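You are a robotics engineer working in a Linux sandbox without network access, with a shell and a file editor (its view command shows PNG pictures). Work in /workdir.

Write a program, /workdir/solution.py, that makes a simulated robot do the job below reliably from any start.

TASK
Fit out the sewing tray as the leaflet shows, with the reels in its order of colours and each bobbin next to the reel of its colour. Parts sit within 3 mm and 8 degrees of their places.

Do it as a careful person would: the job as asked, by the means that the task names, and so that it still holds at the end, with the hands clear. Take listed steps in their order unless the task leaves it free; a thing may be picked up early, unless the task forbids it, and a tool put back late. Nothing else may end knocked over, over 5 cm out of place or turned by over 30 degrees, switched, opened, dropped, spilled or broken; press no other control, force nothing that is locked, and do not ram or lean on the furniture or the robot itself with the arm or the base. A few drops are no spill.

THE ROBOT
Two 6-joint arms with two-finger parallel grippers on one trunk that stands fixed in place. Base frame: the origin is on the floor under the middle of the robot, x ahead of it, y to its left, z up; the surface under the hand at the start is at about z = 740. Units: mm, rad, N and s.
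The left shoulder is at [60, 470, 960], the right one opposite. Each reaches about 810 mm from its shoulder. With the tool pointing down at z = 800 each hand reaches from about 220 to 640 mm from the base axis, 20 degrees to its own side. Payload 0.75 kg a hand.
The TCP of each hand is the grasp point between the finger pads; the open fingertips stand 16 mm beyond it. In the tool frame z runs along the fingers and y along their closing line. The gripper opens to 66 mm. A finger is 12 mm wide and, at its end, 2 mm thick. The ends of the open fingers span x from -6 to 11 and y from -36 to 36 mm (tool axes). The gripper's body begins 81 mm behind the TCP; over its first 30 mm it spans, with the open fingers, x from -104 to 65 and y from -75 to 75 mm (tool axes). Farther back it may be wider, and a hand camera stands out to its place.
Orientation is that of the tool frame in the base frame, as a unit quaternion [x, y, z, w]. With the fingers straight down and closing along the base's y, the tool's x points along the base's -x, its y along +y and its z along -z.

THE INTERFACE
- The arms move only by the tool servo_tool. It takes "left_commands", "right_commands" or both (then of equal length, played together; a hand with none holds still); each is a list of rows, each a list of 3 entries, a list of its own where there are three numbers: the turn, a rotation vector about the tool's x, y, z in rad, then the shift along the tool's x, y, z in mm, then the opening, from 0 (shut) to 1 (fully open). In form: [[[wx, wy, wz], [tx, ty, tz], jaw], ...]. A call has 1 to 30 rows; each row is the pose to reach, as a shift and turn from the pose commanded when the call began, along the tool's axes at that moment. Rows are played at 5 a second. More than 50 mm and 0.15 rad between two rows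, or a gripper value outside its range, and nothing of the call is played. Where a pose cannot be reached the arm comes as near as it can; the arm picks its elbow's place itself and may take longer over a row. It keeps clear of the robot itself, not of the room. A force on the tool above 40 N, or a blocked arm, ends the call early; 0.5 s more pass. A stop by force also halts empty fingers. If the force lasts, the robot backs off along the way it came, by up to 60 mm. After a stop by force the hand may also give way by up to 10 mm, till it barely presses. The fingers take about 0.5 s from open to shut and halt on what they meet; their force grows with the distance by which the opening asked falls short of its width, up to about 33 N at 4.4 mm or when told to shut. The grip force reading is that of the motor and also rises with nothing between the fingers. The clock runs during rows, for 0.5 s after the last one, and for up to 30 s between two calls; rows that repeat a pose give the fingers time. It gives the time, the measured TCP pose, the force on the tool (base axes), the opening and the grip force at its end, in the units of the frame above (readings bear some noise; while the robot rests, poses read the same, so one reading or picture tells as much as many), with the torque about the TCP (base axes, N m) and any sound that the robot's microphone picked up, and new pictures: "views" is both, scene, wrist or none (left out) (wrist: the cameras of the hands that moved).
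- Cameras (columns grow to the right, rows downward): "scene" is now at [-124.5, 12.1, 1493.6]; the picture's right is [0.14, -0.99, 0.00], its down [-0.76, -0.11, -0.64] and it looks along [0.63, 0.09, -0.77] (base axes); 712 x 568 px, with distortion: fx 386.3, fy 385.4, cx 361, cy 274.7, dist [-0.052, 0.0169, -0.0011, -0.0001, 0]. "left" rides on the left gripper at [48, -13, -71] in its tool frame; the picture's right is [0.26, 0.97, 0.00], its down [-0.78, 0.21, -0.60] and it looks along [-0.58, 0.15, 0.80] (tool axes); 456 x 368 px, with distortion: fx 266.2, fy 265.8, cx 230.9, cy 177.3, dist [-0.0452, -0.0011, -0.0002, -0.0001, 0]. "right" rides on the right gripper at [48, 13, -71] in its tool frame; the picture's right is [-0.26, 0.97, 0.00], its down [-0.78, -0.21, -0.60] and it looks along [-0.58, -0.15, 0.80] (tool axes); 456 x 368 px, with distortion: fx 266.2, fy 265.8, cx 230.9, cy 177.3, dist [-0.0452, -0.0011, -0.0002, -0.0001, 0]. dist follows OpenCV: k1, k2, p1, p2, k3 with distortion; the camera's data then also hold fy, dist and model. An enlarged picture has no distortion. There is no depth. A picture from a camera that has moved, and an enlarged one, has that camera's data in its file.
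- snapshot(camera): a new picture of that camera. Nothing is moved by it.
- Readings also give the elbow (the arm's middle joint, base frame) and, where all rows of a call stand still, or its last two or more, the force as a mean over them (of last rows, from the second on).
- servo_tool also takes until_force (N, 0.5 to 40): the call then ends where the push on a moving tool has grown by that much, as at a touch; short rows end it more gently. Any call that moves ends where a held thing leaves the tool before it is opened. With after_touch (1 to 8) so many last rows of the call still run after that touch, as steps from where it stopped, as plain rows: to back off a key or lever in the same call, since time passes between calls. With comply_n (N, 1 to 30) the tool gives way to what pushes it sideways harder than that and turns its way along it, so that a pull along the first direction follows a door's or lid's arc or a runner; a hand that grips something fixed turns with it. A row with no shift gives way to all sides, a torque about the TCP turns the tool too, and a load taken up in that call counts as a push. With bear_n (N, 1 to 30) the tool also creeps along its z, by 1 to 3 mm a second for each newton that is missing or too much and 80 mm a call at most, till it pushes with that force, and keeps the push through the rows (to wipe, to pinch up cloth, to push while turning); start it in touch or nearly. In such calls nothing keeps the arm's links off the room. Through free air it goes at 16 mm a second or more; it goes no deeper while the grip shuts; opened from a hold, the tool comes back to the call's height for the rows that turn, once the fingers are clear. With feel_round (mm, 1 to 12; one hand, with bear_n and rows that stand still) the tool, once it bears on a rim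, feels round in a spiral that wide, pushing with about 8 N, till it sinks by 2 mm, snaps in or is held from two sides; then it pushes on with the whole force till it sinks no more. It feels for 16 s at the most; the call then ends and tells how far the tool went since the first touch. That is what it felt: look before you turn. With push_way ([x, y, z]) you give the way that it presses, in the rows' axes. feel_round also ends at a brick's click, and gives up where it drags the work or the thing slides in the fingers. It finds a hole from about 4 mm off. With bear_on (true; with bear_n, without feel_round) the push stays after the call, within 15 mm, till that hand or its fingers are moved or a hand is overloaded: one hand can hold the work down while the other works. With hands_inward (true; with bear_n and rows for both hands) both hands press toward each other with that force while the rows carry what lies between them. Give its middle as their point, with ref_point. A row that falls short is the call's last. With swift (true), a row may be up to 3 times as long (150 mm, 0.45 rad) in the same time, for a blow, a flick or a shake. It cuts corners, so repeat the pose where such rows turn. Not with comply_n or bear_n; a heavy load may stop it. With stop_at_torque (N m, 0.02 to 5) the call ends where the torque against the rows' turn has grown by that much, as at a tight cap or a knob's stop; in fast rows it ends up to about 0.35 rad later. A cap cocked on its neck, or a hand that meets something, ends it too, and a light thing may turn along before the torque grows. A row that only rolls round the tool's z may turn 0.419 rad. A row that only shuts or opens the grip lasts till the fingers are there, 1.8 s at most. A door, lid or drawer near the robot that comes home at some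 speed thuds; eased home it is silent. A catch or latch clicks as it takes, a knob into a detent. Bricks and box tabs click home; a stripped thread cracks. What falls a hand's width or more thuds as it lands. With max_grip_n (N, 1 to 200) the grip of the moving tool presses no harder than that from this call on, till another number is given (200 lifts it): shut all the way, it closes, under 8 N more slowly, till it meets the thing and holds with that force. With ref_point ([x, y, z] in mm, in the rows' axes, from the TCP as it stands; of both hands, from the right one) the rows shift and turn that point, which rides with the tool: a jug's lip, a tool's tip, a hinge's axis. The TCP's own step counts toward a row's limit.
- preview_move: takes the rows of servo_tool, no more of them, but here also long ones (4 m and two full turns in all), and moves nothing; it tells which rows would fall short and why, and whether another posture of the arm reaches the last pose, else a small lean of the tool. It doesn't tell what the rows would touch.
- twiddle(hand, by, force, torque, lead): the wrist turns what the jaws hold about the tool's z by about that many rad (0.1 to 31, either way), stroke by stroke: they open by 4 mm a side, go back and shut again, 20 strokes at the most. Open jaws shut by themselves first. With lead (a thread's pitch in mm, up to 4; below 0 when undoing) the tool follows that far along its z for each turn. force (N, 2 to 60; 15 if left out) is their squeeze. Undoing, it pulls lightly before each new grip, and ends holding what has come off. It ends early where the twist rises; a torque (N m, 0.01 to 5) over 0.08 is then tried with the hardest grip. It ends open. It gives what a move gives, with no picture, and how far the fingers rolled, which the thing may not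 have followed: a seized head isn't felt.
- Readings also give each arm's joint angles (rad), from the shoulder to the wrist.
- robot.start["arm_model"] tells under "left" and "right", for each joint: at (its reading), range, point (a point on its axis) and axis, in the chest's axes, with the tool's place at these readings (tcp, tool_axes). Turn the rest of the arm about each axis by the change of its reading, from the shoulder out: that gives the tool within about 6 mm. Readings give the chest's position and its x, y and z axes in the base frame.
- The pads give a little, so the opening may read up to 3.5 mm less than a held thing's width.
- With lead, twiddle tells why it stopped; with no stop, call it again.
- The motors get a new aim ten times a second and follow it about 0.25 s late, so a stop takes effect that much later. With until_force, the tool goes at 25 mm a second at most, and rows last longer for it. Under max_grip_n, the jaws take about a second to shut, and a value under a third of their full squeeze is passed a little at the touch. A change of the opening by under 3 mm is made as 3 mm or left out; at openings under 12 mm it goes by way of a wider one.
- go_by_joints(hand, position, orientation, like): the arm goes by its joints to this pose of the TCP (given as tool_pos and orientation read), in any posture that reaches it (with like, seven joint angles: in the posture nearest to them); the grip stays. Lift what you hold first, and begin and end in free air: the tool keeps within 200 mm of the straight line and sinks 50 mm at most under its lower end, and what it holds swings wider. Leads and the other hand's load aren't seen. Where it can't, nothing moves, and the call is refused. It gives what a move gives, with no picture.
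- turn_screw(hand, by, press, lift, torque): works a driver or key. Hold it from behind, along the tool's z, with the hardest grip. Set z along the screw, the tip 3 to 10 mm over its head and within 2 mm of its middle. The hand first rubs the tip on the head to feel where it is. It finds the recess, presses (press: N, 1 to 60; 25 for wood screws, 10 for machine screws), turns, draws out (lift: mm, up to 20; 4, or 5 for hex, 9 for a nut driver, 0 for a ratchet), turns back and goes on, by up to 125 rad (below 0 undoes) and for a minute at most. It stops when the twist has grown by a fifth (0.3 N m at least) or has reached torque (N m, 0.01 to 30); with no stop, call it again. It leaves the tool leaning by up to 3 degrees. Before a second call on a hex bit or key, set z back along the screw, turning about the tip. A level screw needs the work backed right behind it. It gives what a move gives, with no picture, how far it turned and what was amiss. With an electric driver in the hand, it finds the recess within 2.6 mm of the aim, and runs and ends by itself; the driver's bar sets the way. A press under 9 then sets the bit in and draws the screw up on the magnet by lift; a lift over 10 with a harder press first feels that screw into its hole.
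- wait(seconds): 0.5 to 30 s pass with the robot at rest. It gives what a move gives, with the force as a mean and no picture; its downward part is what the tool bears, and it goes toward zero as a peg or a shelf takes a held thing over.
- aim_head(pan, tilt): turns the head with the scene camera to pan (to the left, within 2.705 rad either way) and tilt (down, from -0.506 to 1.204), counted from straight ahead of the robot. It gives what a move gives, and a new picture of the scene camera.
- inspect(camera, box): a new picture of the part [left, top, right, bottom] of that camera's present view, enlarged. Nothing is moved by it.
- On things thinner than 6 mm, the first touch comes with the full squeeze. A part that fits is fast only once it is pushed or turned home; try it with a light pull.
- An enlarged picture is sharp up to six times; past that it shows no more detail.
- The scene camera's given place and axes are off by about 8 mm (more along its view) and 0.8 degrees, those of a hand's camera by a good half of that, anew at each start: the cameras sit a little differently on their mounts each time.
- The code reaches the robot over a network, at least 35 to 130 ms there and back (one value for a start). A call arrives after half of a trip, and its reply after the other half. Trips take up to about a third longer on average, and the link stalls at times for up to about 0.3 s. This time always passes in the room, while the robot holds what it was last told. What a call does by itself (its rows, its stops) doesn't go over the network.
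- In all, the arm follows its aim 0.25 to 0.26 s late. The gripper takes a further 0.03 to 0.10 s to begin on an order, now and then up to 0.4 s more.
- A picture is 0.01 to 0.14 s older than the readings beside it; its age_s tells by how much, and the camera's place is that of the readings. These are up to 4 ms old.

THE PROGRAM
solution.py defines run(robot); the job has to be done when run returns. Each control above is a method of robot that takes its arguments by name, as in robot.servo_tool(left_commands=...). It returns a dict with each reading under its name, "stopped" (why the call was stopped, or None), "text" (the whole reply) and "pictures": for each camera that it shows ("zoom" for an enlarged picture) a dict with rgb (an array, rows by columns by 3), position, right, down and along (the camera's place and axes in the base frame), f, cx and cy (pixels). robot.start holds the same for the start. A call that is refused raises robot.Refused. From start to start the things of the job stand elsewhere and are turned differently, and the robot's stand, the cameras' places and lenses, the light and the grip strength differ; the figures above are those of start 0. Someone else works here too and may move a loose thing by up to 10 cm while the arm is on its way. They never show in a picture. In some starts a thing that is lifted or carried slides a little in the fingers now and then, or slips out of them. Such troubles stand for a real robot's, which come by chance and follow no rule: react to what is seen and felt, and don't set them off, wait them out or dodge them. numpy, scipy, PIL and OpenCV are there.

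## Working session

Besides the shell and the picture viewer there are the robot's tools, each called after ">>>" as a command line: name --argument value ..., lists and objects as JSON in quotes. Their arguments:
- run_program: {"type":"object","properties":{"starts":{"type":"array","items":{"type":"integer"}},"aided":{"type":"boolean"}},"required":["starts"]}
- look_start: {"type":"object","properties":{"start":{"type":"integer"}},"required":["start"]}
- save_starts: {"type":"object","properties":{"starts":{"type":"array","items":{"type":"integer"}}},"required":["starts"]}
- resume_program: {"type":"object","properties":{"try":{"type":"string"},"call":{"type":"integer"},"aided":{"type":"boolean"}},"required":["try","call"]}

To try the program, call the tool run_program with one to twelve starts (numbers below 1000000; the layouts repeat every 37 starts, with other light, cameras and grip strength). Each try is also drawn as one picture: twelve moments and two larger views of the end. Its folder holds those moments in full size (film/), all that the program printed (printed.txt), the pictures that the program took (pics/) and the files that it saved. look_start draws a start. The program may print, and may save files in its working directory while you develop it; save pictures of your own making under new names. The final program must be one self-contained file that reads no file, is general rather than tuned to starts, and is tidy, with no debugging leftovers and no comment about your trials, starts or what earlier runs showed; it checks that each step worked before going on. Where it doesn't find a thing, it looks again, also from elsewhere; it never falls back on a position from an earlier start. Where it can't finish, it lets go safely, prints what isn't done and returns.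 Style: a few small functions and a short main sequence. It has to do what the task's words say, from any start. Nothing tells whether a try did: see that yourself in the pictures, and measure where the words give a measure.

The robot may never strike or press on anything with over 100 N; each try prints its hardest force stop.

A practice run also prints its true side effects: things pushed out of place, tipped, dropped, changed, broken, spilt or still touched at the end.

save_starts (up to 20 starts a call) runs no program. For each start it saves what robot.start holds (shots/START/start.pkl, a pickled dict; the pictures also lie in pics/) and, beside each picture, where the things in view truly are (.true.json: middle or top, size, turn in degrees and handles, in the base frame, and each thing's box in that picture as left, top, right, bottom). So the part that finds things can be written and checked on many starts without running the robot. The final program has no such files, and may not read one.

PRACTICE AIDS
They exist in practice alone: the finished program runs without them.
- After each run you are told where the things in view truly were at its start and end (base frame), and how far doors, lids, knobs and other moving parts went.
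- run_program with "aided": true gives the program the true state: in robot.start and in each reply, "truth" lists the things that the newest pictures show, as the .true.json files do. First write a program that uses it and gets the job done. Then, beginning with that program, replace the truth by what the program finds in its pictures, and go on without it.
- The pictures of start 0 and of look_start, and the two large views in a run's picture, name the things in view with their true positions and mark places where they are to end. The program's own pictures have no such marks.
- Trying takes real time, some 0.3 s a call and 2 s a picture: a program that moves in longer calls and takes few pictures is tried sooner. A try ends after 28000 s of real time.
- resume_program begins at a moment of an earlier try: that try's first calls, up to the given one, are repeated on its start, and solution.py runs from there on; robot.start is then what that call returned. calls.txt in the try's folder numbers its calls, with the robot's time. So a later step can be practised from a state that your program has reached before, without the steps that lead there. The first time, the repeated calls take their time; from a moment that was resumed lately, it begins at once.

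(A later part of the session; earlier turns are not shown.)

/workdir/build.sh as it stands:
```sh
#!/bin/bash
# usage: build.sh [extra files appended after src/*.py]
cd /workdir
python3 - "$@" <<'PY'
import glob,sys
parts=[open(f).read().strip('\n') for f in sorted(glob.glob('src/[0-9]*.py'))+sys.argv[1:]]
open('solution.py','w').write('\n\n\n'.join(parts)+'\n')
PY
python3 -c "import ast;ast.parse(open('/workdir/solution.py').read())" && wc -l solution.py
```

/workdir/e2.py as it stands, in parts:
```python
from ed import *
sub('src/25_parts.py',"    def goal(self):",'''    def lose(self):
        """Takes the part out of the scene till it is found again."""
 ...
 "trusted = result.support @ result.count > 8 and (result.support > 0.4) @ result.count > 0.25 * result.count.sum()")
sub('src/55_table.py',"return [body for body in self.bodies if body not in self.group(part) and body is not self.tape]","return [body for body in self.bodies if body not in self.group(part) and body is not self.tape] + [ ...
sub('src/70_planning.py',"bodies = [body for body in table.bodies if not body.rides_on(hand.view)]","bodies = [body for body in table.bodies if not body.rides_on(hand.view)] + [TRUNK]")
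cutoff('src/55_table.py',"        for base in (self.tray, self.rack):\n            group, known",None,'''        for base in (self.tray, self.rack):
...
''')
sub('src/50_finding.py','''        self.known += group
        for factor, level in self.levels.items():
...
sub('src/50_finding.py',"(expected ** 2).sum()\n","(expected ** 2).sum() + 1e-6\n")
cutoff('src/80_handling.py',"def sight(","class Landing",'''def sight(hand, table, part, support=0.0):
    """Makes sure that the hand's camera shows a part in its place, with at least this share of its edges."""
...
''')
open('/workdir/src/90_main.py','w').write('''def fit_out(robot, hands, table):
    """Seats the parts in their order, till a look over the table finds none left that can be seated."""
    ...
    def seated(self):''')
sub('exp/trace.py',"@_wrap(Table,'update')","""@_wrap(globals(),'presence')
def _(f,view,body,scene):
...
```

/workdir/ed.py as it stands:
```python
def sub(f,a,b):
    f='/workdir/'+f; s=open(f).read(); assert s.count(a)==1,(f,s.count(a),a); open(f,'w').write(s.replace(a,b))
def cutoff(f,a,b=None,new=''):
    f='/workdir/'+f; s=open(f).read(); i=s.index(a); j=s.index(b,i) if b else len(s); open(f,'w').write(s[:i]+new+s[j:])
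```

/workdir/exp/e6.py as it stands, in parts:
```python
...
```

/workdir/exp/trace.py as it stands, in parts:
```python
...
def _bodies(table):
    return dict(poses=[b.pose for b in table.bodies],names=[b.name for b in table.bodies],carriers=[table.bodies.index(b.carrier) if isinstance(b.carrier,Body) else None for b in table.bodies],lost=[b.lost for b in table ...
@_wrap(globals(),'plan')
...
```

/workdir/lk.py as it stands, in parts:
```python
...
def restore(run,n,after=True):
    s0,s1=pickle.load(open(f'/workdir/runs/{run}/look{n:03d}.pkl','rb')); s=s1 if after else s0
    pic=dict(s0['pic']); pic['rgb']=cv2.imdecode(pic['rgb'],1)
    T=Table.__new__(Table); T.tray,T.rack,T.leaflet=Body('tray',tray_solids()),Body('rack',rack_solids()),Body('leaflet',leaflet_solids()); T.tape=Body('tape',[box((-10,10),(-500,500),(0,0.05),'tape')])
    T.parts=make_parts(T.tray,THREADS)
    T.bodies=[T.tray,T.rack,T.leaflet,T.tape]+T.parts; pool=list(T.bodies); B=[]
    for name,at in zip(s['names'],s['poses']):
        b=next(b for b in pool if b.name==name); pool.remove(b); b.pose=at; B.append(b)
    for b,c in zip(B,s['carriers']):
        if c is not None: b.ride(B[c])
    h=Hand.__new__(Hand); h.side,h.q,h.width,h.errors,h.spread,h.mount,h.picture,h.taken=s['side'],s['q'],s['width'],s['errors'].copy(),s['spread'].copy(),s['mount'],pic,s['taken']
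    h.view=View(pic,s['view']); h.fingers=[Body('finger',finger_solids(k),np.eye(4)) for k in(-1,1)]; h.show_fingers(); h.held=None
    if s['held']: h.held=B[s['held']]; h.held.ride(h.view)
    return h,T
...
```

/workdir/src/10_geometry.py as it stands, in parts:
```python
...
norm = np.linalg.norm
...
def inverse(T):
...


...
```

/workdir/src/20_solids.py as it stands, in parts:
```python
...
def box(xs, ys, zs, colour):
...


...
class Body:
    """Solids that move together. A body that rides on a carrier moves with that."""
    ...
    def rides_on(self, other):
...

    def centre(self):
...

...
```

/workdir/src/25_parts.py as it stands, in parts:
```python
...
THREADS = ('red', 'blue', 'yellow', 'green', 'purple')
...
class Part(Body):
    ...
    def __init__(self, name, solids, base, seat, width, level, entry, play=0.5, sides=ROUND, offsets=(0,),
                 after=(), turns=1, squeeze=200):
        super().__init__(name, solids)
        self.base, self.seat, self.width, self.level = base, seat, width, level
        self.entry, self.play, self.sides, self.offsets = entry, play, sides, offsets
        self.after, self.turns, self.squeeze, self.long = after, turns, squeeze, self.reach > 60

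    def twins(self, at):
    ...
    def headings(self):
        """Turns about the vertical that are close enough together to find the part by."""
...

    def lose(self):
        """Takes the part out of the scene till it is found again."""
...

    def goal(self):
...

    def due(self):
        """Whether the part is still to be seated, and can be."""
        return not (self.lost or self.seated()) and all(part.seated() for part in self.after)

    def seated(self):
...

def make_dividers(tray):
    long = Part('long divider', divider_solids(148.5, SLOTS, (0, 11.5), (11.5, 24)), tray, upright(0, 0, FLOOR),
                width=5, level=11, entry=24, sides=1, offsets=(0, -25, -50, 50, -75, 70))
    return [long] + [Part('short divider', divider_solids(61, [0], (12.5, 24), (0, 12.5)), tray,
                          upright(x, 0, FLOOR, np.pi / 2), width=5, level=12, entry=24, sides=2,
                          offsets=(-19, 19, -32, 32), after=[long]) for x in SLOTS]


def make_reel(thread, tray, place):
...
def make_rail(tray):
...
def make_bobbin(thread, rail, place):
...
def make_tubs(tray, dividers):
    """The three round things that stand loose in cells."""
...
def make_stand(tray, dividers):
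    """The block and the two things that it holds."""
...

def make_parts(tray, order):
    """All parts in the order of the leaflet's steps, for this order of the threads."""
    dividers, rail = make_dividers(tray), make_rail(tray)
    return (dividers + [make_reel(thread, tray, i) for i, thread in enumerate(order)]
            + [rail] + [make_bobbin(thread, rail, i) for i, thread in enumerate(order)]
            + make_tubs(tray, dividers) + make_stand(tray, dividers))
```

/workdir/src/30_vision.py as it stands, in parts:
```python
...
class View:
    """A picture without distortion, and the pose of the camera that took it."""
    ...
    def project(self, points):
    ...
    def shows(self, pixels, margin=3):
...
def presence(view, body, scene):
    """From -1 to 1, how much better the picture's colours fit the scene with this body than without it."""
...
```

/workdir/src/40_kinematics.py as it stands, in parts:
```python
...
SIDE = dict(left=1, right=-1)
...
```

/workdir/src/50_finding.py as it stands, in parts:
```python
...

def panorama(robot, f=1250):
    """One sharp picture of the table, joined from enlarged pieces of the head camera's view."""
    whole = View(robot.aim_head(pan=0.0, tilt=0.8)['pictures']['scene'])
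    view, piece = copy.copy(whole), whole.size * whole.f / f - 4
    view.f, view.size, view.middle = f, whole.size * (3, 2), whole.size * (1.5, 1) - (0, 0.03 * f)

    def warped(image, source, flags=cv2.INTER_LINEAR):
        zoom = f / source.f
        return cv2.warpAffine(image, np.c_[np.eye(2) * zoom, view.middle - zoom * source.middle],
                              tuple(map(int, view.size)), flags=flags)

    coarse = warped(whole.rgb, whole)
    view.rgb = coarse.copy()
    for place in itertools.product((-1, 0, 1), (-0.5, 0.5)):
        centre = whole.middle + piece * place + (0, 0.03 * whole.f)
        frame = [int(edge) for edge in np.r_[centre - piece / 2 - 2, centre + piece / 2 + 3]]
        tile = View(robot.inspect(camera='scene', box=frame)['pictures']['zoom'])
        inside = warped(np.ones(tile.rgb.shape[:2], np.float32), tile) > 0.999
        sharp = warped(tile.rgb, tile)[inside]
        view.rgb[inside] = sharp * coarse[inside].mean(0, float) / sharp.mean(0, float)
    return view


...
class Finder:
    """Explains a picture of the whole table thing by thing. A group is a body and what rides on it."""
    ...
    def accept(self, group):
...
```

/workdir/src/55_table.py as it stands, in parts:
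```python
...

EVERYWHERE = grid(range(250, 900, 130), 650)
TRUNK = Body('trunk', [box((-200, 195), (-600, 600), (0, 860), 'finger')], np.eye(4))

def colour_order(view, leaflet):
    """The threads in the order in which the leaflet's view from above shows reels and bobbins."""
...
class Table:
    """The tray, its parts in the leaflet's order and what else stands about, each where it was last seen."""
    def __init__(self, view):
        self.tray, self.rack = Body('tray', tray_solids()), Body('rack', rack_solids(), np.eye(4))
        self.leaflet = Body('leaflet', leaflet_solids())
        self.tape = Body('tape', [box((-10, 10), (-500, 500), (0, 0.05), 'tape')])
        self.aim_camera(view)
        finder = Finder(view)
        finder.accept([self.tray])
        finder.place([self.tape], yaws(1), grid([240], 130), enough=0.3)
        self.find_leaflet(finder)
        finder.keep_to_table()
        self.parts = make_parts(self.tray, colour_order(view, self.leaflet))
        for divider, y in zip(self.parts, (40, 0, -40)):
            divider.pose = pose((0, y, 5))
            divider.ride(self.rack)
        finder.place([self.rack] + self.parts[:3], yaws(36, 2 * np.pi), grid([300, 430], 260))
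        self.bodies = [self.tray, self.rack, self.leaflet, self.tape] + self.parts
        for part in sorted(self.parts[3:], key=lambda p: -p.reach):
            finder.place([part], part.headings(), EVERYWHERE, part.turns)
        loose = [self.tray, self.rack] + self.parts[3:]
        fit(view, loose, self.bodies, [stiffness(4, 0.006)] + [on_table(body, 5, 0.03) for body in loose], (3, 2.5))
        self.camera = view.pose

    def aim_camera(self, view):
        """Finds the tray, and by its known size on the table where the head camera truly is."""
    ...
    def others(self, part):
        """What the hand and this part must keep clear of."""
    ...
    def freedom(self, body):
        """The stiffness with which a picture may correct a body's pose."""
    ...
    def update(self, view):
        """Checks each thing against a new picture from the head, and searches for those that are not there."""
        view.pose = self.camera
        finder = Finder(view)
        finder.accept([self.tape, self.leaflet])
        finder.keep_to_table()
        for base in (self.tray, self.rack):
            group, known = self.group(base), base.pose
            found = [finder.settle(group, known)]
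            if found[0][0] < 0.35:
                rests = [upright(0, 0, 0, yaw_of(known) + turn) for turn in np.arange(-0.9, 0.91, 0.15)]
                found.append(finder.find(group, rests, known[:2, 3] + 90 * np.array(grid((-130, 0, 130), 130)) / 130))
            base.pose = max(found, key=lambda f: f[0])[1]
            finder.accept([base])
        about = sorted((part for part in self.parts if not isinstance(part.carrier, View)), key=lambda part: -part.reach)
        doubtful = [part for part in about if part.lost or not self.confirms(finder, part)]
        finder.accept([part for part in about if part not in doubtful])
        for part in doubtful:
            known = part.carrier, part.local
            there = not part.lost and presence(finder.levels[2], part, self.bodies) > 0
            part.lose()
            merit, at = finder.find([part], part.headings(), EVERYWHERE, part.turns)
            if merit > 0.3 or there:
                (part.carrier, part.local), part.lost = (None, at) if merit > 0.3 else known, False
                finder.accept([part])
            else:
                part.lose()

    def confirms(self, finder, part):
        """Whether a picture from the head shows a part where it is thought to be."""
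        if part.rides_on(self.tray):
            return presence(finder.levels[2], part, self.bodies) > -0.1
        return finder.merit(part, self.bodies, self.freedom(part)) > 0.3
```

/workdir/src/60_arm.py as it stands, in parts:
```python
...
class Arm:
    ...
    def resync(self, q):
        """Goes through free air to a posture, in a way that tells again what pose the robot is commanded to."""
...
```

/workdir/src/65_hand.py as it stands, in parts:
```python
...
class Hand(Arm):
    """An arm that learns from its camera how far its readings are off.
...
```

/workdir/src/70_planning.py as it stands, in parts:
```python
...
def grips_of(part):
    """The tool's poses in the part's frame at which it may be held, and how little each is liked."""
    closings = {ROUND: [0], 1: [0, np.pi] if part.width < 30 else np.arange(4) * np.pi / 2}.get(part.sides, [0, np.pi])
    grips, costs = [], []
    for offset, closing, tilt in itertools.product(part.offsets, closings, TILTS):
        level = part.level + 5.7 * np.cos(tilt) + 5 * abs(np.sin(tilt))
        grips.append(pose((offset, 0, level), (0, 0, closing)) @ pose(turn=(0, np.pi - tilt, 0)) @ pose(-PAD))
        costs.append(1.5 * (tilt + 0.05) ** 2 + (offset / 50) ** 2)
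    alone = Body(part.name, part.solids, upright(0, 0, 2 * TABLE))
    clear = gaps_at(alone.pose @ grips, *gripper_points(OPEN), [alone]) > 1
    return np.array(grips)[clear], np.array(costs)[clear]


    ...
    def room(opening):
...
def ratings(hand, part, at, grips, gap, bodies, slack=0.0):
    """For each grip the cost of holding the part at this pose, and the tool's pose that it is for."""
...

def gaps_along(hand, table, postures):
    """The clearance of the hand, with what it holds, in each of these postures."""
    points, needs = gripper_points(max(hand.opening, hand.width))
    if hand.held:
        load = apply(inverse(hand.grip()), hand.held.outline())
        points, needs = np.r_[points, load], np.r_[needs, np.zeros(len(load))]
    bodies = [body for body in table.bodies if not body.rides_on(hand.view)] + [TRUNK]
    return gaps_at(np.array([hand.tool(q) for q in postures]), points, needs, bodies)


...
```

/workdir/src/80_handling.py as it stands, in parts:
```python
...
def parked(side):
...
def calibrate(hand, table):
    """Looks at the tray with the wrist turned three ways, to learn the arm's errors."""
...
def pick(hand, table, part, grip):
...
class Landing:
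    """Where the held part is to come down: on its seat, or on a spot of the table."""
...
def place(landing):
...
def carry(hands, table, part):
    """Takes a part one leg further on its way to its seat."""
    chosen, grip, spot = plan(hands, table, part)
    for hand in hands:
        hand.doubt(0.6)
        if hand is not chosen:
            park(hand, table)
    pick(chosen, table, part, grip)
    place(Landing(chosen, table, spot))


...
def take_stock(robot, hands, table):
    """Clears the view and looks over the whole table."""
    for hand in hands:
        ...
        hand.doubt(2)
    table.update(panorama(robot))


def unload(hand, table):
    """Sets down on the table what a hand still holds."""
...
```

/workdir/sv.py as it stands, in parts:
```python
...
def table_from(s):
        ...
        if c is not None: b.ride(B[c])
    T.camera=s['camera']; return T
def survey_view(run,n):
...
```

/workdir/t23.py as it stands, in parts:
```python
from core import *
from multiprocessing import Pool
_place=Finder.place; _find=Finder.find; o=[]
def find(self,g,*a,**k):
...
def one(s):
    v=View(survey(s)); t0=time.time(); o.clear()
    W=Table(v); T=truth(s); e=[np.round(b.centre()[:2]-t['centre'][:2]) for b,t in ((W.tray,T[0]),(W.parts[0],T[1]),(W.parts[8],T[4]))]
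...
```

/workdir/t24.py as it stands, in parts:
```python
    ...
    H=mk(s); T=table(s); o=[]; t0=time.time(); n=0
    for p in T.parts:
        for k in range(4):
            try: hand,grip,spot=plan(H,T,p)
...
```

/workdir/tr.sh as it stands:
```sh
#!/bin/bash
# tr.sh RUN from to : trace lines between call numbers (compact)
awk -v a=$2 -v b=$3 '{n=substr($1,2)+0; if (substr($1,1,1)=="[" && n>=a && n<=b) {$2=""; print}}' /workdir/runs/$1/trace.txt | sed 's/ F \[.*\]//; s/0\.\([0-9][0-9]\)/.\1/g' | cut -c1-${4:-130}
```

```bash
cd /workdir && export OMP_NUM_THREADS=1 && python3 - <<'E'
from ed import *
sub('src/55_table.py',"box((-200, 195), (-600, 600), (0, 860), 'finger')","box((-200, 187), (-600, 600), (0, 850), 'finger')")
sub('src/25_parts.py',"offsets=(0, -25, -50, 50, -75, 70))","offsets=(0, -25, -50, 50, -75, 70, -105, 105))")
sub('src/25_parts.py',"self.after, self.turns, self.squeeze, self.long = after, turns, squeeze, self.reach > 60","self.after, self.turns, self.squeeze, self.long = after, turns, squeeze, self.reach > 60\n        self.failures, self.tried = 0, []")
cutoff('src/25_parts.py','def make_parts(',new='''def make_steps(tray, order):
    """The parts of each of the leaflet's steps, for this order of the threads."""
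    dividers, rail = make_dividers(tray), make_rail(tray)
    stand = make_stand(tray, dividers)
    return [dividers[:1], dividers[1:], [make_reel(thread, tray, i) for i, thread in enumerate(order)], [rail],
            [make_bobbin(thread, rail, i) for i, thread in enumerate(order)], make_tubs(tray, dividers), stand[:1], stand[1:]]
''')
sub('src/25_parts.py',"return not (self.lost or self.seated()) and all(","return self.failures < 6 and not (self.lost or self.seated()) and all(")
for f in ('lk.py','sv.py'): sub(f,"make_parts(T.tray,THREADS)","sum(make_steps(T.tray,THREADS),[])")
sub('src/50_finding.py','def panorama(robot, f=1250):','def panorama(robot, pan, tilt, f=1250):')
sub('src/50_finding.py','robot.aim_head(pan=0.0, tilt=0.8)','robot.aim_head(pan=pan, tilt=tilt)')
sub('src/55_table.py',"EVERYWHERE =","HEAD_AIMS = ((0.0, 0.8), (0.3, 0.85), (-0.3, 0.85))\nEVERYWHERE =")
sub('src/55_table.py',"""        self.aim_camera(view)
        finder = Finder(view)""","""        given = view.pose
        self.aim_camera(view)
        finder = Finder(view)""")
sub('src/55_table.py',"""        self.parts = make_parts(self.tray, colour_order(view, self.leaflet))
""","""        self.steps = make_steps(self.tray, colour_order(view, self.leaflet))
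        self.parts = sum(self.steps, [])
""")
sub('src/55_table.py',"""            finder.place([part], part.headings(), EVERYWHERE, part.turns)
        loose = [self.tray, self.rack] + self.parts[3:]
""","""            self.seek(finder, part)
        loose = [self.tray, self.rack] + [part for part in self.parts[3:] if not part.lost]
""")
sub('src/55_table.py',"        self.camera = view.pose\n","        self.head_error = inverse(given) @ view.pose\n")
sub('src/55_table.py',"        view.pose = self.camera\n","        view.pose = view.pose @ self.head_error\n")
cutoff('src/55_table.py',"        for part in doubtful:",new='''        for part in doubtful:
            known = part.carrier, part.local
            there = not part.lost and presence(finder.levels[2], part, self.bodies) > 0
            if not self.seek(finder, part) and there:
                (part.carrier, part.local), part.lost = known, False
                finder.accept([part])

    def seek(self, finder, part):
        """Searches the whole table for a part; tells whether it was found."""
        part.lose()
        merit, at = finder.find([part], part.headings(), EVERYWHERE, part.turns)
        part.lose()
        if merit > 0.3:
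            part.pose, part.lost = at, False
            finder.accept([part])
        return not part.lost

    def confirms(self, finder, part):
        """Whether a picture from the head shows a part where it is thought to be."""
        if not finder.view.shows(finder.view.project(part.centre())):
            return True
        if part.rides_on(self.tray):
            return presence(finder.levels[2], part, self.bodies) > -0.3
        return finder.merit(part, self.bodies, self.freedom(part)) > 0.3

    def complete(self):
        return not any(part.lost for part in self.parts)


def survey(robot):
    """Finds the things on the table, with the head turned other ways if one look does not show them all."""
    table = None
    for aim in HEAD_AIMS:
        try:
            if table:
                table.update(panorama(robot, *aim))
            table = table or Table(panorama(robot, *aim))
            if table.complete():
                break
        except Trouble as trouble:
            print(trouble)
    return table
''')
sub('src/55_table.py','''def survey(robot):
    """Finds the things on the table, with the head turned other ways if one look does not show them all."""
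    table = None
''','''def survey(robot, table=None):
    """Finds the things on the table, or finds them again; turns the head other ways while some are missing."""
''')
sub('src/55_table.py',"""            if table.complete():
""","""            if not any(part.lost for part in table.parts):
""")
sub('src/55_table.py',"""
    def complete(self):
        return not any(part.lost for part in self.parts)
""","")
sub('src/80_handling.py',"table.update(panorama(robot))","survey(robot, table)")
sub('src/80_handling.py',"""    pick(chosen, table, part, grip)
    place(Landing(chosen, table, spot))
""","""    part.tried.append(grip)
    pick(chosen, table, part, grip)
    place(Landing(chosen, table, spot))
    if spot is not None:
        part.tried.pop()
""")
sub('src/70_planning.py',"""    alone = Body(part.name""","""    for grip in part.tried:
        costs += 1.5 * np.exp(-norm(((grips - grip)[:, :3] * (3, 3, 3, 0.05)).reshape(-1, 12), axis=1) ** 2)
    alone = Body(part.name""")
sub('src/70_planning.py',"def gaps_along(",'''def next_part(hands, table):
    """Of the parts that are due in the earliest step, the one whose seat is hardest to reach while there is room."""
    def urgency(part):
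        grips, bodies = grips_of(part)[0], table.others(part)
        return part.failures < 2, max(1.0, min(ratings(hand, part, part.goal(), grips, 2, bodies)[0].min() for hand in hands))

    due = next(filter(None, ([part for part in step if part.due()] for step in table.steps)), [])
    return max(due, key=urgency, default=None)


def gaps_along(''')
open('/workdir/src/90_main.py','w').write('''# ---------------------------------------------------------------- the job

def fit_out(robot, hands, table):
    """Seats the parts step by step, till a look over the table finds none left that can be seated."""
    checked = False
    while True:
        holder = next((hand for hand in hands if hand.held), None)
        part = holder.held if holder else next_part(hands, table)
        if part and part.failures < 9:
            try:
                checked = False
                if holder:
                    unload(holder, table)
                else:
                    carry(hands, table, part)
                continue
            except Trouble as trouble:
                part.failures += 1
                print(f'{part.name}: {trouble}')
        elif checked:
            return
        take_stock(robot, hands, table)
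        checked = True


def run(robot):
    hands = [Hand(robot, side) for side in SIDE]
    for hand in hands:
        hand.resync(parked(hand.side))
    table = survey(robot)
    if not table:
        print('Not done: the tray, the rack and the leaflet were not all found')
        return
    for hand in hands:
        calibrate(hand, table)
    fit_out(robot, hands, table)
    print('Not done:', ', '.join(part.name for part in table.parts if not part.seated()) or 'nothing')
''')
sub('exp/trace.py',"camera=table.camera)","camera=table.head_error)")
sub('sv.py',"T.camera=s['camera']","T.head_error=s['camera']")
sub('t24.py',"""    for p in T.parts:
        for k in range(4):""","""    while (p:=next_part(H,T)):
        if any(q.due() for q in T.parts[:T.parts.index(p)]): o.append('^')
        for k in range(4):""")
sub('t23.py',"v=View(survey(s))","v=View(dev.survey(s))")
sub('t23.py',"from core import *","from core import *\nimport dev")
E
python3 t23.py >/dev/null && (python3 t24.py $(seq 0 2 36) > v/o1.txt & python3 t24.py $(seq 1 2 35) > v/o2.txt; wait); sort -n v/o1.txt v/o2.txt | awk 'NF>3'
```

```text
0 20 5s ^ ^ ^ ^
1 20 5s ^ ^ ^
3 24 4s lond:r-25/105 ^ ^ ^ ^
4 20 3s ^ ^ ^ ^
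5 20 4s ^ ^ ^ ^
6 22 3s blue reel FAIL ^ ^ ^ ^
7 20 3s ^ ^ ^ ^
10 21 4s ^ ^ ^ ^
11 27 9s lond:r-10/-0@ yelr:l+55/0 rair:l+0/-0@ ^ ^ ^ ^
12 24 4s rair:l-40/-68
13 20 3s ^ ^ ^ ^
14 26 8s grer:l+55/0 rair:l+0/0@ ^ ^ ^ ^
15 20 4s ^ ^ ^ ^
16 25 5s yelb:l+55/-0
17 20 3s ^ ^ ^ ^
18 20 4s ^ ^ ^
19 20 4s ^ ^ ^ ^
20 20 4s ^ ^ ^ ^
21 22 3s lond:l-40/-75 ^ ^ ^ ^
22 22 4s ^ ^
24 20 3s ^ ^ ^ ^
25 20 4s ^ ^ ^ ^
26 22 3s ^ ^ ^ ^
27 24 7s lond:l-10/-0@ ^ ^ ^ ^
28 22 3s ^ ^ ^ ^
29 20 4s ^ ^ ^
30 21 5s ^
31 22 4s ^
32 20 4s ^ ^ ^ ^
33 20 4s ^ ^ ^ ^
34 20 3s ^ ^ ^ ^
35 20 3s ^ ^ ^ ^
36 28 7s purr:l+55/-0 ^ ^ ^ ^
```

```bash
cd /workdir && export OMP_NUM_THREADS=1 && python3 - <<'E'
from ed import *
cutoff('src/70_planning.py','def next_part(','def gaps_along(',new='''def next_part(hands, table):
    """Of the parts that are due in the earliest step the first, or one whose seat the others would shut in."""
    def urgency(part):
        bodies = table.others(part) + [Body(other.name, other.solids, other.goal()) for other in due if other is not part]
        cost = min(ratings(hand, part, part.goal(), grips_of(part)[0], 2, bodies)[0].min() for hand in hands)
        return part.failures < 2, max(cost, 2.5)

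    due = next(filter(None, ([part for part in step if part.due()] for step in table.steps)), [])
    return max(due, key=urgency, default=None)


''')
E
(python3 t24.py $(seq 0 2 36) > v/o1.txt & python3 t24.py $(seq 1 2 35) > v/o2.txt; wait); sort -n v/o1.txt v/o2.txt | awk 'NF>3'
```

```text
3 23 3s lond:r-25/105 ^ ^ ^
6 23 3s ^ ^ ^
11 27 9s lond:r-10/-0@ yelr:l+55/0 rair:l+0/-0@
12 24 4s rair:l-40/-68
14 26 8s grer:l+55/0 rair:l+0/0@
16 25 5s yelb:l+55/-0
21 21 3s lond:l-40/-75 ^
27 24 7s lond:l-10/-0@
28 21 3s ^
36 28 8s purr:l+55/-0
```

```bash
cd /workdir && ./build.sh exp/trace.py
```

```text
1834 solution.py
```

>>> run_program --starts '[0,3,6,11,33,12,14,21]' --aided true

```text
start 0: the program ran to its end; ended at 1270 s after 676 calls; force stops 0; side effects: none; picture: runs/019_start0/film.png
truly, at the start (base frame, mm): sewing tray middle [480.0, 100.0, 761.0], turned -91.0 degrees; long divider middle [364.0, 67.0, 757.0], turned -84.0 degrees; short divider middle [284.0, 59.0, 757.0], turned -84.0 degrees; short divider middle [324.0, 63.0, 757.0], turned -84.0 degrees; bobbin rail middle [346.0, 525.0, 761.0], turned -167.0 degrees; cotton reel middle [410.0, 390.0, 761.0], turned 17.0 degrees; wound bobbin middle [308.0, 262.0, 746.0], turned 93.0 degrees; cotton reel middle [620.0, 275.0, 761.0], turned -129.0 degrees; wound bobbin middle [587.0, 490.0, 746.0], turned -151.0 degrees; cotton reel middle [538.0, 439.0, 761.0], turned 149.0 degrees; wound bobbin middle [555.0, 307.0, 746.0], turned -76.0 degrees; cotton reel middle [616.0, 222.0, 761.0], turned -99.0 degrees; wound bobbin middle [376.0, 294.0, 746.0], turned 25.0 degrees; cotton reel middle [520.0, 359.0, 761.0], turned 148.0 degrees; wound bobbin middle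 [269.0, 333.0, 746.0], turned 115.0 degrees; pincushion middle [300.0, -249.0, 765.0], turned 45.0 degrees
truly, at the end (base frame, mm): sewing tray middle [480.0, 114.0, 761.0], turned -91.0 degrees; long divider middle [536.0, 379.0, 752.0], turned 29.0 degrees; short divider middle [284.0, 59.0, 757.0], turned -84.0 degrees; short divider middle [324.0, 63.0, 757.0], turned -84.0 degrees; bobbin rail middle [451.0, 175.0, 769.0], turned -91.0 degrees; cotton reel middle [513.0, 241.0, 769.0], turned 121.0 degrees; wound bobbin middle [453.0, 242.0, 786.0], turned 18.0 degrees; cotton reel middle [512.0, 206.0, 769.0], turned -174.0 degrees; wound bobbin middle [452.0, 209.0, 786.0], turned 134.0 degrees; cotton reel middle [511.0, 173.0, 769.0], turned -166.0 degrees; wound bobbin middle [452.0, 175.0, 786.0], turned 179.0 degrees; cotton reel middle [511.0, 139.0, 769.0], turned -145.0 degrees; wound bobbin middle [450.0, 141.0, 786.0], turned 145.0 degrees; cotton reel middle [510.0, 105.0, 769.0], turned 170.0 degrees; wound bobbin middle [450.0, 107.0, 786.0], turned -110.0 degrees; pincushion middle [300.0, -249.0, 765.0], turned 45.0 degrees
long divider: it does not go in
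long divider: it does not go in
long divider: it does not go in
long divider: it does not go in
long divider: it does not go in
long divider: it does not go in
Not done: long divider, short divider, short divider, pincushion, canister, ribbon, block, thimble, needle case

start 3: the program ran to its end; ended at 1455 s after 825 calls; force stops 1, the hardest at 40 N; side effects: none; picture: runs/019_start3/film.png
truly, at the start (base frame, mm): sewing tray middle [600.0, -62.0, 761.0], turned -86.0 degrees; long divider middle [444.0, 15.0, 757.0], turned -80.0 degrees; short divider middle [365.0, 1.0, 757.0], turned -80.0 degrees; short divider middle [405.0, 8.0, 757.0], turned -80.0 degrees; bobbin rail middle [347.0, 175.0, 761.0], turned -115.0 degrees; cotton reel middle [554.0, 294.0, 761.0], turned 84.0 degrees; wound bobbin middle [446.0, 214.0, 746.0], turned 39.0 degrees; cotton reel middle [622.0, 146.0, 761.0], turned -146.0 degrees; wound bobbin middle [436.0, 384.0, 746.0], turned -153.0 degrees; cotton reel middle [730.0, 255.0, 761.0], turned -151.0 degrees; wound bobbin middle [579.0, 203.0, 746.0], turned -75.0 degrees; cotton reel middle [657.0, 215.0, 761.0], turned 77.0 degrees; wound bobbin middle [551.0, 140.0, 746.0], turned 112.0 degrees; cotton reel middle [601.0, 284.0, 761.0], turned -93.0 degrees; wound bobbin middle [349.0, 297.0, 746.0], turned 136.0 degrees; pincushion middle [500.0, -303.0, 765.0], turned -56.0 degrees
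truly, at the end (base frame, mm): sewing tray middle [593.0, -43.0, 761.0], turned -84.0 degrees; long divider middle [295.0, -400.0, 752.0], turned -61.0 degrees; short divider middle [365.0, 1.0, 757.0], turned -80.0 degrees; short divider middle [405.0, 8.0, 757.0], turned -80.0 degrees; bobbin rail middle [556.0, 14.0, 769.0], turned -84.0 degrees; cotton reel middle [611.0, 87.0, 769.0], turned -18.0 degrees; wound bobbin middle [549.0, 82.0, 786.0], turned -31.0 degrees; cotton reel middle [614.0, 54.0, 769.0], turned -147.0 degrees; wound bobbin middle [552.0, 48.0, 786.0], turned 92.0 degrees; cotton reel middle [617.0, 19.0, 769.0], turned -142.0 degrees; wound bobbin middle [568.0, 2.0, 786.0], turned -143.0 degrees; cotton reel middle [620.0, -14.0, 769.0], turned -68.0 degrees; wound bobbin middle [565.0, -34.0, 786.0], turned 131.0 degrees; cotton reel middle [624.0, -48.0, 769.0], turned 96.0 degrees; wound bobbin middle [576.0, -87.0, 758.0], turned -174.0 degrees; pincushion middle [500.0, -303.0, 765.0], turned -56.0 degrees
long divider: it does not go in
long divider: it does not go in
right hand: the arm stopped: stopped in row 16 (right hand): the force on the tool passed its limit at 40 N (the readings are from after the stop); the commanded pose is now the measured one
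long divider: it is not where it should be
long divider: it is not where it should be
long divider: it does not go in
long divider: it is not where it should be
green reel: it is not where it should be
purple bobbin: it is not where it should be
blue bobbin: no grip reaches it
blue bobbin: no grip reaches it
blue bobbin: no grip reaches it
blue bobbin: no grip reaches it
blue bobbin: no grip reaches it
blue bobbin: no grip reaches it
Not done: long divider, short divider, short divider, blue bobbin, purple bobbin, pincushion, canister, ribbon, block, thimble, needle case

start 6: the program ran to its end; ended at 2217 s after 1151 calls; force stops 0; side effects: none; picture: runs/019_start6/film.png
truly, at the start (base frame, mm): sewing tray middle [589.0, -51.0, 761.0], turned -95.0 degrees; long divider middle [398.0, -104.0, 757.0], turned -82.0 degrees; short divider middle [319.0, -115.0, 757.0], turned -82.0 degrees; short divider middle [358.0, -109.0, 757.0], turned -82.0 degrees; bobbin rail middle [331.0, 155.0, 761.0], turned 64.0 degrees; cotton reel middle [457.0, 186.0, 761.0], turned 110.0 degrees; wound bobbin middle [478.0, 249.0, 746.0], turned -120.0 degrees; cotton reel middle [687.0, 147.0, 761.0], turned 38.0 degrees; wound bobbin middle [452.0, 369.0, 746.0], turned -144.0 degrees; cotton reel middle [601.0, 317.0, 761.0], turned -1.0 degrees; wound bobbin middle [552.0, 251.0, 746.0], turned 171.0 degrees; cotton reel middle [547.0, 193.0, 761.0], turned 171.0 degrees; wound bobbin middle [477.0, -43.0, 746.0], turned 115.0 degrees; cotton reel middle [611.0, 185.0, 761.0], turned -73.0 degrees; wound bobbin middle [414.0, 253.0, 746.0], turned -89.0 degrees; pincushion middle [453.0, -448.0, 765.0], turned -163.0 degrees
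truly, at the end (base frame, mm): sewing tray middle [574.0, -62.0, 761.0], turned -101.0 degrees; long divider middle [574.0, -62.0, 760.0], turned -101.0 degrees; short divider middle [500.0, -359.0, 752.0], turned 89.0 degrees; short divider middle [569.0, -89.0, 760.0], turned 169.0 degrees; bobbin rail middle [556.0, 2.0, 769.0], turned 79.0 degrees; cotton reel middle [628.0, 58.0, 769.0], turned 159.0 degrees; wound bobbin middle [569.0, 69.0, 786.0], turned 139.0 degrees; cotton reel middle [622.0, 24.0, 769.0], turned 56.0 degrees; wound bobbin middle [563.0, 35.0, 786.0], turned 87.0 degrees; cotton reel middle [615.0, -9.0, 769.0], turned -177.0 degrees; wound bobbin middle [556.0, 2.0, 786.0], turned -138.0 degrees; cotton reel middle [609.0, -42.0, 769.0], turned 15.0 degrees; wound bobbin middle [549.0, -31.0, 786.0], turned 105.0 degrees; cotton reel middle [602.0, -76.0, 769.0], turned -175.0 degrees; wound bobbin middle [544.0, -65.0, 786.0], turned -70.0 degrees; pincushion middle [453.0, -448.0, 765.0], turned -163.0 degrees
long divider: it does not go in
long divider: it does not go in
long divider: it does not go in
long divider: it does not go in
long divider: it does not go in
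short divider: it does not go in
short divider: it does not go in
short divider: it does not go in
short divider: it is not where it should be
short divider: it does not go in
short divider: it does not go in
short divider: it does not go in
Not done: short divider, pincushion, canister, ribbon, block, thimble, needle case

start 11: the program ran to its end; ended at 1895 s after 947 calls; force stops 0; side effects: none; picture: runs/019_start11/film.png
truly, at the start (base frame, mm): sewing tray middle [530.0, -68.0, 761.0], turned 108.0 degrees; long divider middle [384.0, 30.0, 757.0], turned -85.0 degrees; short divider middle [304.0, 22.0, 757.0], turned -85.0 degrees; short divider middle [344.0, 26.0, 757.0], turned -85.0 degrees; bobbin rail middle [482.0, 387.0, 761.0], turned 177.0 degrees; cotton reel middle [553.0, 312.0, 761.0], turned 45.0 degrees; wound bobbin middle [302.0, 155.0, 746.0], turned -109.0 degrees; cotton reel middle [591.0, 161.0, 761.0], turned 42.0 degrees; wound bobbin middle [540.0, 257.0, 746.0], turned 113.0 degrees; cotton reel middle [680.0, 357.0, 761.0], turned 159.0 degrees; wound bobbin middle [459.0, 277.0, 746.0], turned 81.0 degrees; cotton reel middle [520.0, 203.0, 761.0], turned 106.0 degrees; wound bobbin middle [446.0, 166.0, 746.0], turned 114.0 degrees; cotton reel middle [633.0, 224.0, 761.0], turned 58.0 degrees; wound bobbin middle [488.0, 157.0, 746.0], turned 109.0 degrees; pincushion middle [359.0, -451.0, 765.0], turned -155.0 degrees
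truly, at the end (base frame, mm): sewing tray middle [479.0, -86.0, 761.0], turned 116.0 degrees; long divider middle [479.0, -86.0, 760.0], turned 116.0 degrees; short divider middle [441.0, -7.0, 760.0], turned -154.0 degrees; short divider middle [320.0, -127.0, 752.0], turned -178.0 degrees; bobbin rail middle [533.0, -127.0, 769.0], turned -64.0 degrees; cotton reel middle [509.0, -214.0, 769.0], turned 131.0 degrees; wound bobbin middle [562.0, -188.0, 786.0], turned -128.0 degrees; cotton reel middle [494.0, -184.0, 769.0], turned 137.0 degrees; wound bobbin middle [548.0, -158.0, 786.0], turned 64.0 degrees; cotton reel middle [478.0, -153.0, 769.0], turned 142.0 degrees; wound bobbin middle [533.0, -127.0, 786.0], turned -72.0 degrees; cotton reel middle [464.0, -123.0, 769.0], turned 131.0 degrees; wound bobbin middle [518.0, -97.0, 786.0], turned 154.0 degrees; cotton reel middle [448.0, -92.0, 769.0], turned 70.0 degrees; wound bobbin middle [504.0, -66.0, 786.0], turned 31.0 degrees; pincushion middle [359.0, -451.0, 765.0], turned -155.0 degrees
short divider: it does not go in
right hand: a pose is out of reach
right hand: a pose is out of reach
right hand: a pose is out of reach
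short divider: it does not go in
short divider: it does not go in
right hand: a pose is out of reach
right hand: a pose is out of reach
right hand: a pose is out of reach
short divider: it does not go in
short divider: it slipped out of the fingers
short divider: it does not go in
short divider: it does not go in
Not done: short divider, pincushion, canister, ribbon, block, thimble, needle case

start 33: the program ran to its end; ended at 987 s after 549 calls; force stops 0; side effects: none; picture: runs/019_start33/film.png
truly, at the start (base frame, mm): sewing tray middle [522.0, 112.0, 761.0], turned -91.0 degrees; long divider middle [394.0, 106.0, 757.0], turned -85.0 degrees; short divider middle [314.0, 99.0, 757.0], turned -85.0 degrees; short divider middle [354.0, 103.0, 757.0], turned -85.0 degrees; bobbin rail middle [245.0, 270.0, 761.0], turned 90.0 degrees; cotton reel middle [483.0, 316.0, 761.0], turned 98.0 degrees; wound bobbin middle [345.0, 374.0, 746.0], turned 25.0 degrees; cotton reel middle [637.0, 76.0, 761.0], turned -44.0 degrees; wound bobbin middle [471.0, 505.0, 746.0], turned 83.0 degrees; cotton reel middle [569.0, 451.0, 761.0], turned 78.0 degrees; wound bobbin middle [450.0, 402.0, 746.0], turned -165.0 degrees; cotton reel middle [573.0, 343.0, 761.0], turned 96.0 degrees; wound bobbin middle [433.0, 344.0, 746.0], turned 7.0 degrees; cotton reel middle [756.0, 297.0, 761.0], turned 9.0 degrees; wound bobbin middle [408.0, 433.0, 746.0], turned 57.0 degrees; pincushion middle [608.0, -138.0, 765.0], turned -142.0 degrees
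truly, at the end (base frame, mm): sewing tray middle [520.0, 136.0, 761.0], turned -90.0 degrees; long divider middle [331.0, 327.0, 752.0], turned 120.0 degrees; short divider middle [314.0, 99.0, 757.0], turned -85.0 degrees; short divider middle [354.0, 103.0, 757.0], turned -85.0 degrees; bobbin rail middle [245.0, 270.0, 761.0], turned 90.0 degrees; cotton reel middle [550.0, 265.0, 769.0], turned 83.0 degrees; wound bobbin middle [345.0, 374.0, 746.0], turned 25.0 degrees; cotton reel middle [550.0, 231.0, 769.0], turned 31.0 degrees; wound bobbin middle [471.0, 505.0, 746.0], turned 83.0 degrees; cotton reel middle [551.0, 197.0, 769.0], turned 34.0 degrees; wound bobbin middle [450.0, 402.0, 746.0], turned -165.0 degrees; cotton reel middle [550.0, 163.0, 769.0], turned 52.0 degrees; wound bobbin middle [433.0, 344.0, 746.0], turned 7.0 degrees; cotton reel middle [551.0, 128.0, 769.0], turned -66.0 degrees; wound bobbin middle [408.0, 433.0, 746.0], turned 57.0 degrees; pincushion middle [608.0, -138.0, 765.0], turned -142.0 degrees
long divider: it does not go in
long divider: it does not go in
long divider: it does not go in
long divider: it does not go in
long divider: it does not go in
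long divider: it does not go in
rail: no grip reaches it
rail: no grip reaches it
rail: no grip reaches it
rail: no grip reaches it
rail: no grip reaches it
rail: no grip reaches it
Not done: long divider, short divider, short divider, rail, red bobbin, blue bobbin, yellow bobbin, green bobbin, purple bobbin, pincushion, canister, ribbon, block, thimble, needle case

start 12: the program ran to its end; ended at 1653 s after 842 calls; force stops 0; side effects: none; picture: runs/019_start12/film.png
truly, at the start (base frame, mm): sewing tray middle [567.0, -158.0, 761.0], turned -87.0 degrees; long divider middle [418.0, -99.0, 757.0], turned -109.0 degrees; short divider middle [342.0, -72.0, 757.0], turned -109.0 degrees; short divider middle [380.0, -85.0, 757.0], turned -109.0 degrees; bobbin rail middle [465.0, 367.0, 761.0], turned 15.0 degrees; cotton reel middle [501.0, 241.0, 761.0], turned 94.0 degrees; wound bobbin middle [363.0, 173.0, 746.0], turned 68.0 degrees; cotton reel middle [636.0, 75.0, 761.0], turned 75.0 degrees; wound bobbin middle [462.0, 190.0, 746.0], turned 6.0 degrees; cotton reel middle [584.0, 265.0, 761.0], turned -21.0 degrees; wound bobbin middle [564.0, 53.0, 746.0], turned -58.0 degrees; cotton reel middle [569.0, 101.0, 761.0], turned 109.0 degrees; wound bobbin middle [483.0, 102.0, 746.0], turned 91.0 degrees; cotton reel middle [567.0, 186.0, 761.0], turned 1.0 degrees; wound bobbin middle [323.0, 144.0, 746.0], turned -84.0 degrees; pincushion middle [683.0, -140.0, 765.0], turned 172.0 degrees
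truly, at the end (base frame, mm): sewing tray middle [569.0, -157.0, 761.0], turned -88.0 degrees; long divider middle [569.0, -157.0, 760.0], turned -88.0 degrees; short divider middle [572.0, -244.0, 760.0], turned 2.0 degrees; short divider middle [570.0, -185.0, 760.0], turned -178.0 degrees; bobbin rail middle [536.0, -98.0, 769.0], turned -88.0 degrees; cotton reel middle [594.0, -29.0, 769.0], turned 20.0 degrees; wound bobbin middle [533.0, -30.0, 786.0], turned -20.0 degrees; cotton reel middle [595.0, -63.0, 769.0], turned -43.0 degrees; wound bobbin middle [534.0, -64.0, 786.0], turned 40.0 degrees; cotton reel middle [596.0, -96.0, 769.0], turned 177.0 degrees; wound bobbin middle [536.0, -98.0, 786.0], turned -36.0 degrees; cotton reel middle [597.0, -130.0, 769.0], turned -23.0 degrees; wound bobbin middle [537.0, -132.0, 786.0], turned 107.0 degrees; cotton reel middle [599.0, -164.0, 769.0], turned -73.0 degrees; wound bobbin middle [538.0, -166.0, 786.0], turned 174.0 degrees; pincushion middle [602.0, -212.0, 773.0], turned -178.0 degrees
short divider: it does not go in
rail: it is not where it should be
rail: it is not where it should be
Not done: nothing

start 14: the program ran to its end; ended at 2348 s after 1223 calls; force stops 0; side effects: none; picture: runs/019_start14/film.png
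truly, at the start (base frame, mm): sewing tray middle [517.0, -110.0, 761.0], turned 107.0 degrees; long divider middle [376.0, -132.0, 757.0], turned -90.0 degrees; short divider middle [296.0, -132.0, 757.0], turned -90.0 degrees; short divider middle [336.0, -132.0, 757.0], turned -90.0 degrees; bobbin rail middle [342.0, 110.0, 761.0], turned -10.0 degrees; cotton reel middle [533.0, 257.0, 761.0], turned 158.0 degrees; wound bobbin middle [326.0, 169.0, 746.0], turned 24.0 degrees; cotton reel middle [615.0, 150.0, 761.0], turned 149.0 degrees; wound bobbin middle [384.0, 279.0, 746.0], turned 114.0 degrees; cotton reel middle [540.0, 355.0, 761.0], turned 42.0 degrees; wound bobbin middle [564.0, 306.0, 746.0], turned -29.0 degrees; cotton reel middle [522.0, 153.0, 761.0], turned -116.0 degrees; wound bobbin middle [484.0, 90.0, 746.0], turned 166.0 degrees; cotton reel middle [603.0, 246.0, 761.0], turned -108.0 degrees; wound bobbin middle [341.0, 310.0, 746.0], turned 54.0 degrees; pincushion middle [363.0, -332.0, 765.0], turned -164.0 degrees
truly, at the end (base frame, mm): sewing tray middle [454.0, -137.0, 761.0], turned 127.0 degrees; long divider middle [454.0, -137.0, 760.0], turned 127.0 degrees; short divider middle [443.0, -388.0, 752.0], turned 30.0 degrees; short divider middle [437.0, -115.0, 760.0], turned 37.0 degrees; bobbin rail middle [514.0, -166.0, 769.0], turned -53.0 degrees; cotton reel middle [508.0, -257.0, 769.0], turned -16.0 degrees; wound bobbin middle [555.0, -220.0, 786.0], turned -59.0 degrees; cotton reel middle [487.0, -230.0, 769.0], turned -68.0 degrees; wound bobbin middle [534.0, -193.0, 786.0], turned -179.0 degrees; cotton reel middle [467.0, -203.0, 769.0], turned 33.0 degrees; wound bobbin middle [513.0, -166.0,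 786.0], turned -98.0 degrees; cotton reel middle [446.0, -175.0, 769.0], turned 160.0 degrees; wound bobbin middle [493.0, -139.0, 786.0], turned 99.0 degrees; cotton reel middle [425.0, -149.0, 769.0], turned 169.0 degrees; wound bobbin middle [473.0, -111.0, 786.0], turned -73.0 degrees; pincushion middle [363.0, -332.0, 765.0], turned -164.0 degrees
short divider: a pose is out of reach
right hand: a pose is out of reach
right hand: a pose is out of reach
right hand: a pose is out of reach
short divider: it does not go in
short divider: it does not go in
short divider: it does not go in
short divider: a pose is out of reach
short divider: it does not go in
short divider: it does not go in
short divider: it does not go in
short divider: it does not go in
short divider: it does not go in
green reel: a pose is out of reach
red bobbin: it is not where it should be
red bobbin: it is not where it should be
Not done: short divider, pincushion, canister, ribbon, block, thimble, needle case

start 21: the program ran to its end; ended at 1859 s after 1034 calls; force stops 0; side effects: st cross0 on the floor; picture: runs/019_start21/film.png
truly, at the start (base frame, mm): sewing tray middle [599.0, -44.0, 761.0], turned -76.0 degrees; long divider middle [425.0, -61.0, 757.0], turned -79.0 degrees; short divider middle [346.0, -76.0, 757.0], turned -79.0 degrees; short divider middle [386.0, -68.0, 757.0], turned -79.0 degrees; bobbin rail middle [328.0, 279.0, 761.0], turned -95.0 degrees; cotton reel middle [477.0, 328.0, 761.0], turned 103.0 degrees; wound bobbin middle [432.0, 125.0, 746.0], turned -180.0 degrees; cotton reel middle [497.0, 175.0, 761.0], turned -151.0 degrees; wound bobbin middle [562.0, 341.0, 746.0], turned -62.0 degrees; cotton reel middle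 [723.0, 303.0, 761.0], turned -29.0 degrees; wound bobbin middle [521.0, 226.0, 746.0], turned -10.0 degrees; cotton reel middle [600.0, 193.0, 761.0], turned 62.0 degrees; wound bobbin middle [557.0, 148.0, 746.0], turned 86.0 degrees; cotton reel middle [631.0, 254.0, 761.0], turned 110.0 degrees; wound bobbin middle [435.0, 166.0, 746.0], turned -79.0 degrees; pincushion middle [677.0, -308.0, 765.0], turned 103.0 degrees
truly, at the end (base frame, mm): sewing tray middle [599.0, -35.0, 761.0], turned -77.0 degrees; long divider middle [599.0, -35.0, 760.0], turned -77.0 degrees; short divider middle [311.0, -346.0, 752.0], turned 89.0 degrees; bobbin rail middle [556.0, 16.0, 769.0], turned 103.0 degrees; cotton reel middle [601.0, 96.0, 769.0], turned -26.0 degrees; wound bobbin middle [541.0, 83.0, 786.0], turned -106.0 degrees; cotton reel middle [608.0, 63.0, 769.0], turned 131.0 degrees; wound bobbin middle [548.0, 49.0, 786.0], turned -64.0 degrees; cotton reel middle [616.0, 30.0, 769.0], turned -59.0 degrees; wound bobbin middle [556.0, 16.0, 786.0], turned -70.0 degrees; cotton reel middle [623.0, -4.0, 769.0], turned 76.0 degrees; wound bobbin middle [564.0, -17.0, 786.0], turned 100.0 degrees; cotton reel middle [630.0, -36.0, 769.0], turned -13.0 degrees; wound bobbin middle [571.0, -50.0, 786.0], turned -36.0 degrees; pincushion middle [677.0, -308.0, 765.0], turned 103.0 degrees; button canister middle [533.0, -311.0, 764.0], turned 0.0 degrees
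long divider: it does not go in
short divider: it does not go in
short divider: it does not go in
short divider: it does not go in
short divider: it is not where it should be
short divider: it does not go in
short divider: it does not go in
short divider: it does not go in
short divider: it does not go in
yellow bobbin: it is not where it should be
Not done: short divider, short divider, pincushion, canister, ribbon, block, thimble, needle case
```

```bash
cd /workdir
for s in 0 33; do ./tr.sh 019_start$s 40 62 120 | grep -E "LAND|held|reach|PLAN"; echo; done; python3 tt.py 019_start0 "long" 11 18
```

```text
[42  held .78 0.0 0.2 0.0 | 2 0 2
[44  held .91 0.0 0.2 -0.0 | 5 0 -0
[44  LAND long divider h 73.2 err 0.2 3.3 73.0 | 10 1 8 w 3.9
[45  reach 1 miss 2.2 -1.6 -0.4 -0.7 | -4 -2 2 run-in 0 w 3.9
[46  held .92 -0.0 0.2 -0.0 | 6 -0 -1
[46  LAND long divider h 37.6 err 0.2 -1.5 37.1 | -3 4 -2 w 3.9
[49  reach 3 miss 1.7 1.1 -0.1 -1.5 | -0 0 -3 run-in 0 w 3.9
[51  held .93 -0.1 0.2 -0.1 | 6 3 2
[51  LAND long divider h 19.4 err 2.0 1.9 18.6 | 10 -5 4 w 3.9
[53  held .92 -0.2 0.2 -0.1 | -0 4 4
[53  LAND long divider h 12.7 err 3.7 3.7 10.0 | 16 -18 3 w 3.9
[55  held .90 -0.2 0.2 -0.1 | 4 5 6
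[55  LAND long divider h 38.5 err 5.7 5.8 34.5 | 28 -27 -2 w 3.9
[58  reach 3 miss 0.4 0.2 0.3 0.1 | -3 -0 -1 run-in 0 w 3.9
[60  held .91 -0.1 0.1 -0.0 | 3 3 7
[60  LAND long divider h 19.4 err 3.2 2.1 18.9 | 5 -3 -1 w 3.9
[62  held .90 -0.2 0.1 0.0 | -5 4 8
[62  LAND long divider h 13.5 err 5.2 4.6 11.3 | 11 -15 -3 w 3.9

[40  held .67 -0.0 -0.0 0.0 | -2 1 0
[42  held .74 -0.1 0.0 0.0 | 0 -1 -2
[42  LAND long divider h 74.8 err 2.6 2.1 74.6 | 12 1 10 w 4.0
[43  reach 1 miss 2.5 -1.4 0.8 -3.2 | -2 -6 -2 run-in 0 w 4.0
[44  held .77 -0.1 0.0 0.0 | 0 -1 -2
[44  LAND long divider h 35.3 err -1.0 -1.6 34.5 | -1 6 3 w 4.0
[47  reach 3 miss 1.6 0.7 0.5 -1.6 | 1 -1 -3 run-in 0 w 4.0
[49  held .80 -0.4 0.0 -0.0 | 2 -1 -4
[49  LAND long divider h 21.4 err 1.9 2.4 20.5 | 8 -6 9 w 4.0
[51  held .81 -0.5 0.0 -0.1 | 2 -0 -1
[51  LAND long divider h 24.0 err 2.0 2.4 22.4 | 14 -11 1 w 4.0
[53  held .78 -0.5 0.0 -0.1 | 1 0 1
[53  LAND long divider h 34.0 err 3.8 5.1 32.2 | 15 -12 4 w 4.0
[54  reach 1 miss 0.8 -0.2 -0.4 -0.7 | -1 -1 2 run-in 0 w 4.0
[56  held .81 -0.1 0.0 -0.0 | 2 1 1
[56  LAND long divider h 19.5 err 3.0 3.3 18.8 | 8 -5 4 w 4.0
[58  held .83 -0.2 0.0 0.1 | -3 1 3
[58  LAND long divider h 13.3 err 4.8 6.0 11.5 | 14 -12 2 w 4.0
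[60  held .78 -0.2 0.0 -0.0 | -0 1 5
[60  LAND long divider h 34.1 err 5.7 8.0 32.0 | 19 -14 8 w 4.0

11 [480.0, 100.0, 761.0] -91.0
12 [480.0, 100.0, 761.0] -91.0 (array([-0.1,  3. , 95. ]), 0.0, 0)
13 [480.0, 100.0, 761.0] -91.0 (array([ 0., -1., 59.]), 0.0, 0)
14 [480.0, 101.0, 761.0] -91.0 (array([ 2.,  2., 41.]), 0.0, 2)
15 [480.0, 101.0, 761.0] -91.0 (array([ 3.9,  4.1, 32. ]), 0.0, 5)
16 [480.0, 101.0, 761.0] -91.0 (array([ 5.9,  5.1, 57. ]), 0.0, 5)
17 [480.0, 104.0, 761.0] -91.0 (array([ 4. ,  2.1, 40. ]), 0.0, 3)
18 [480.0, 104.0, 761.0] -91.0 (array([ 5.9,  4.1, 32. ]), 0.0, 5)
```

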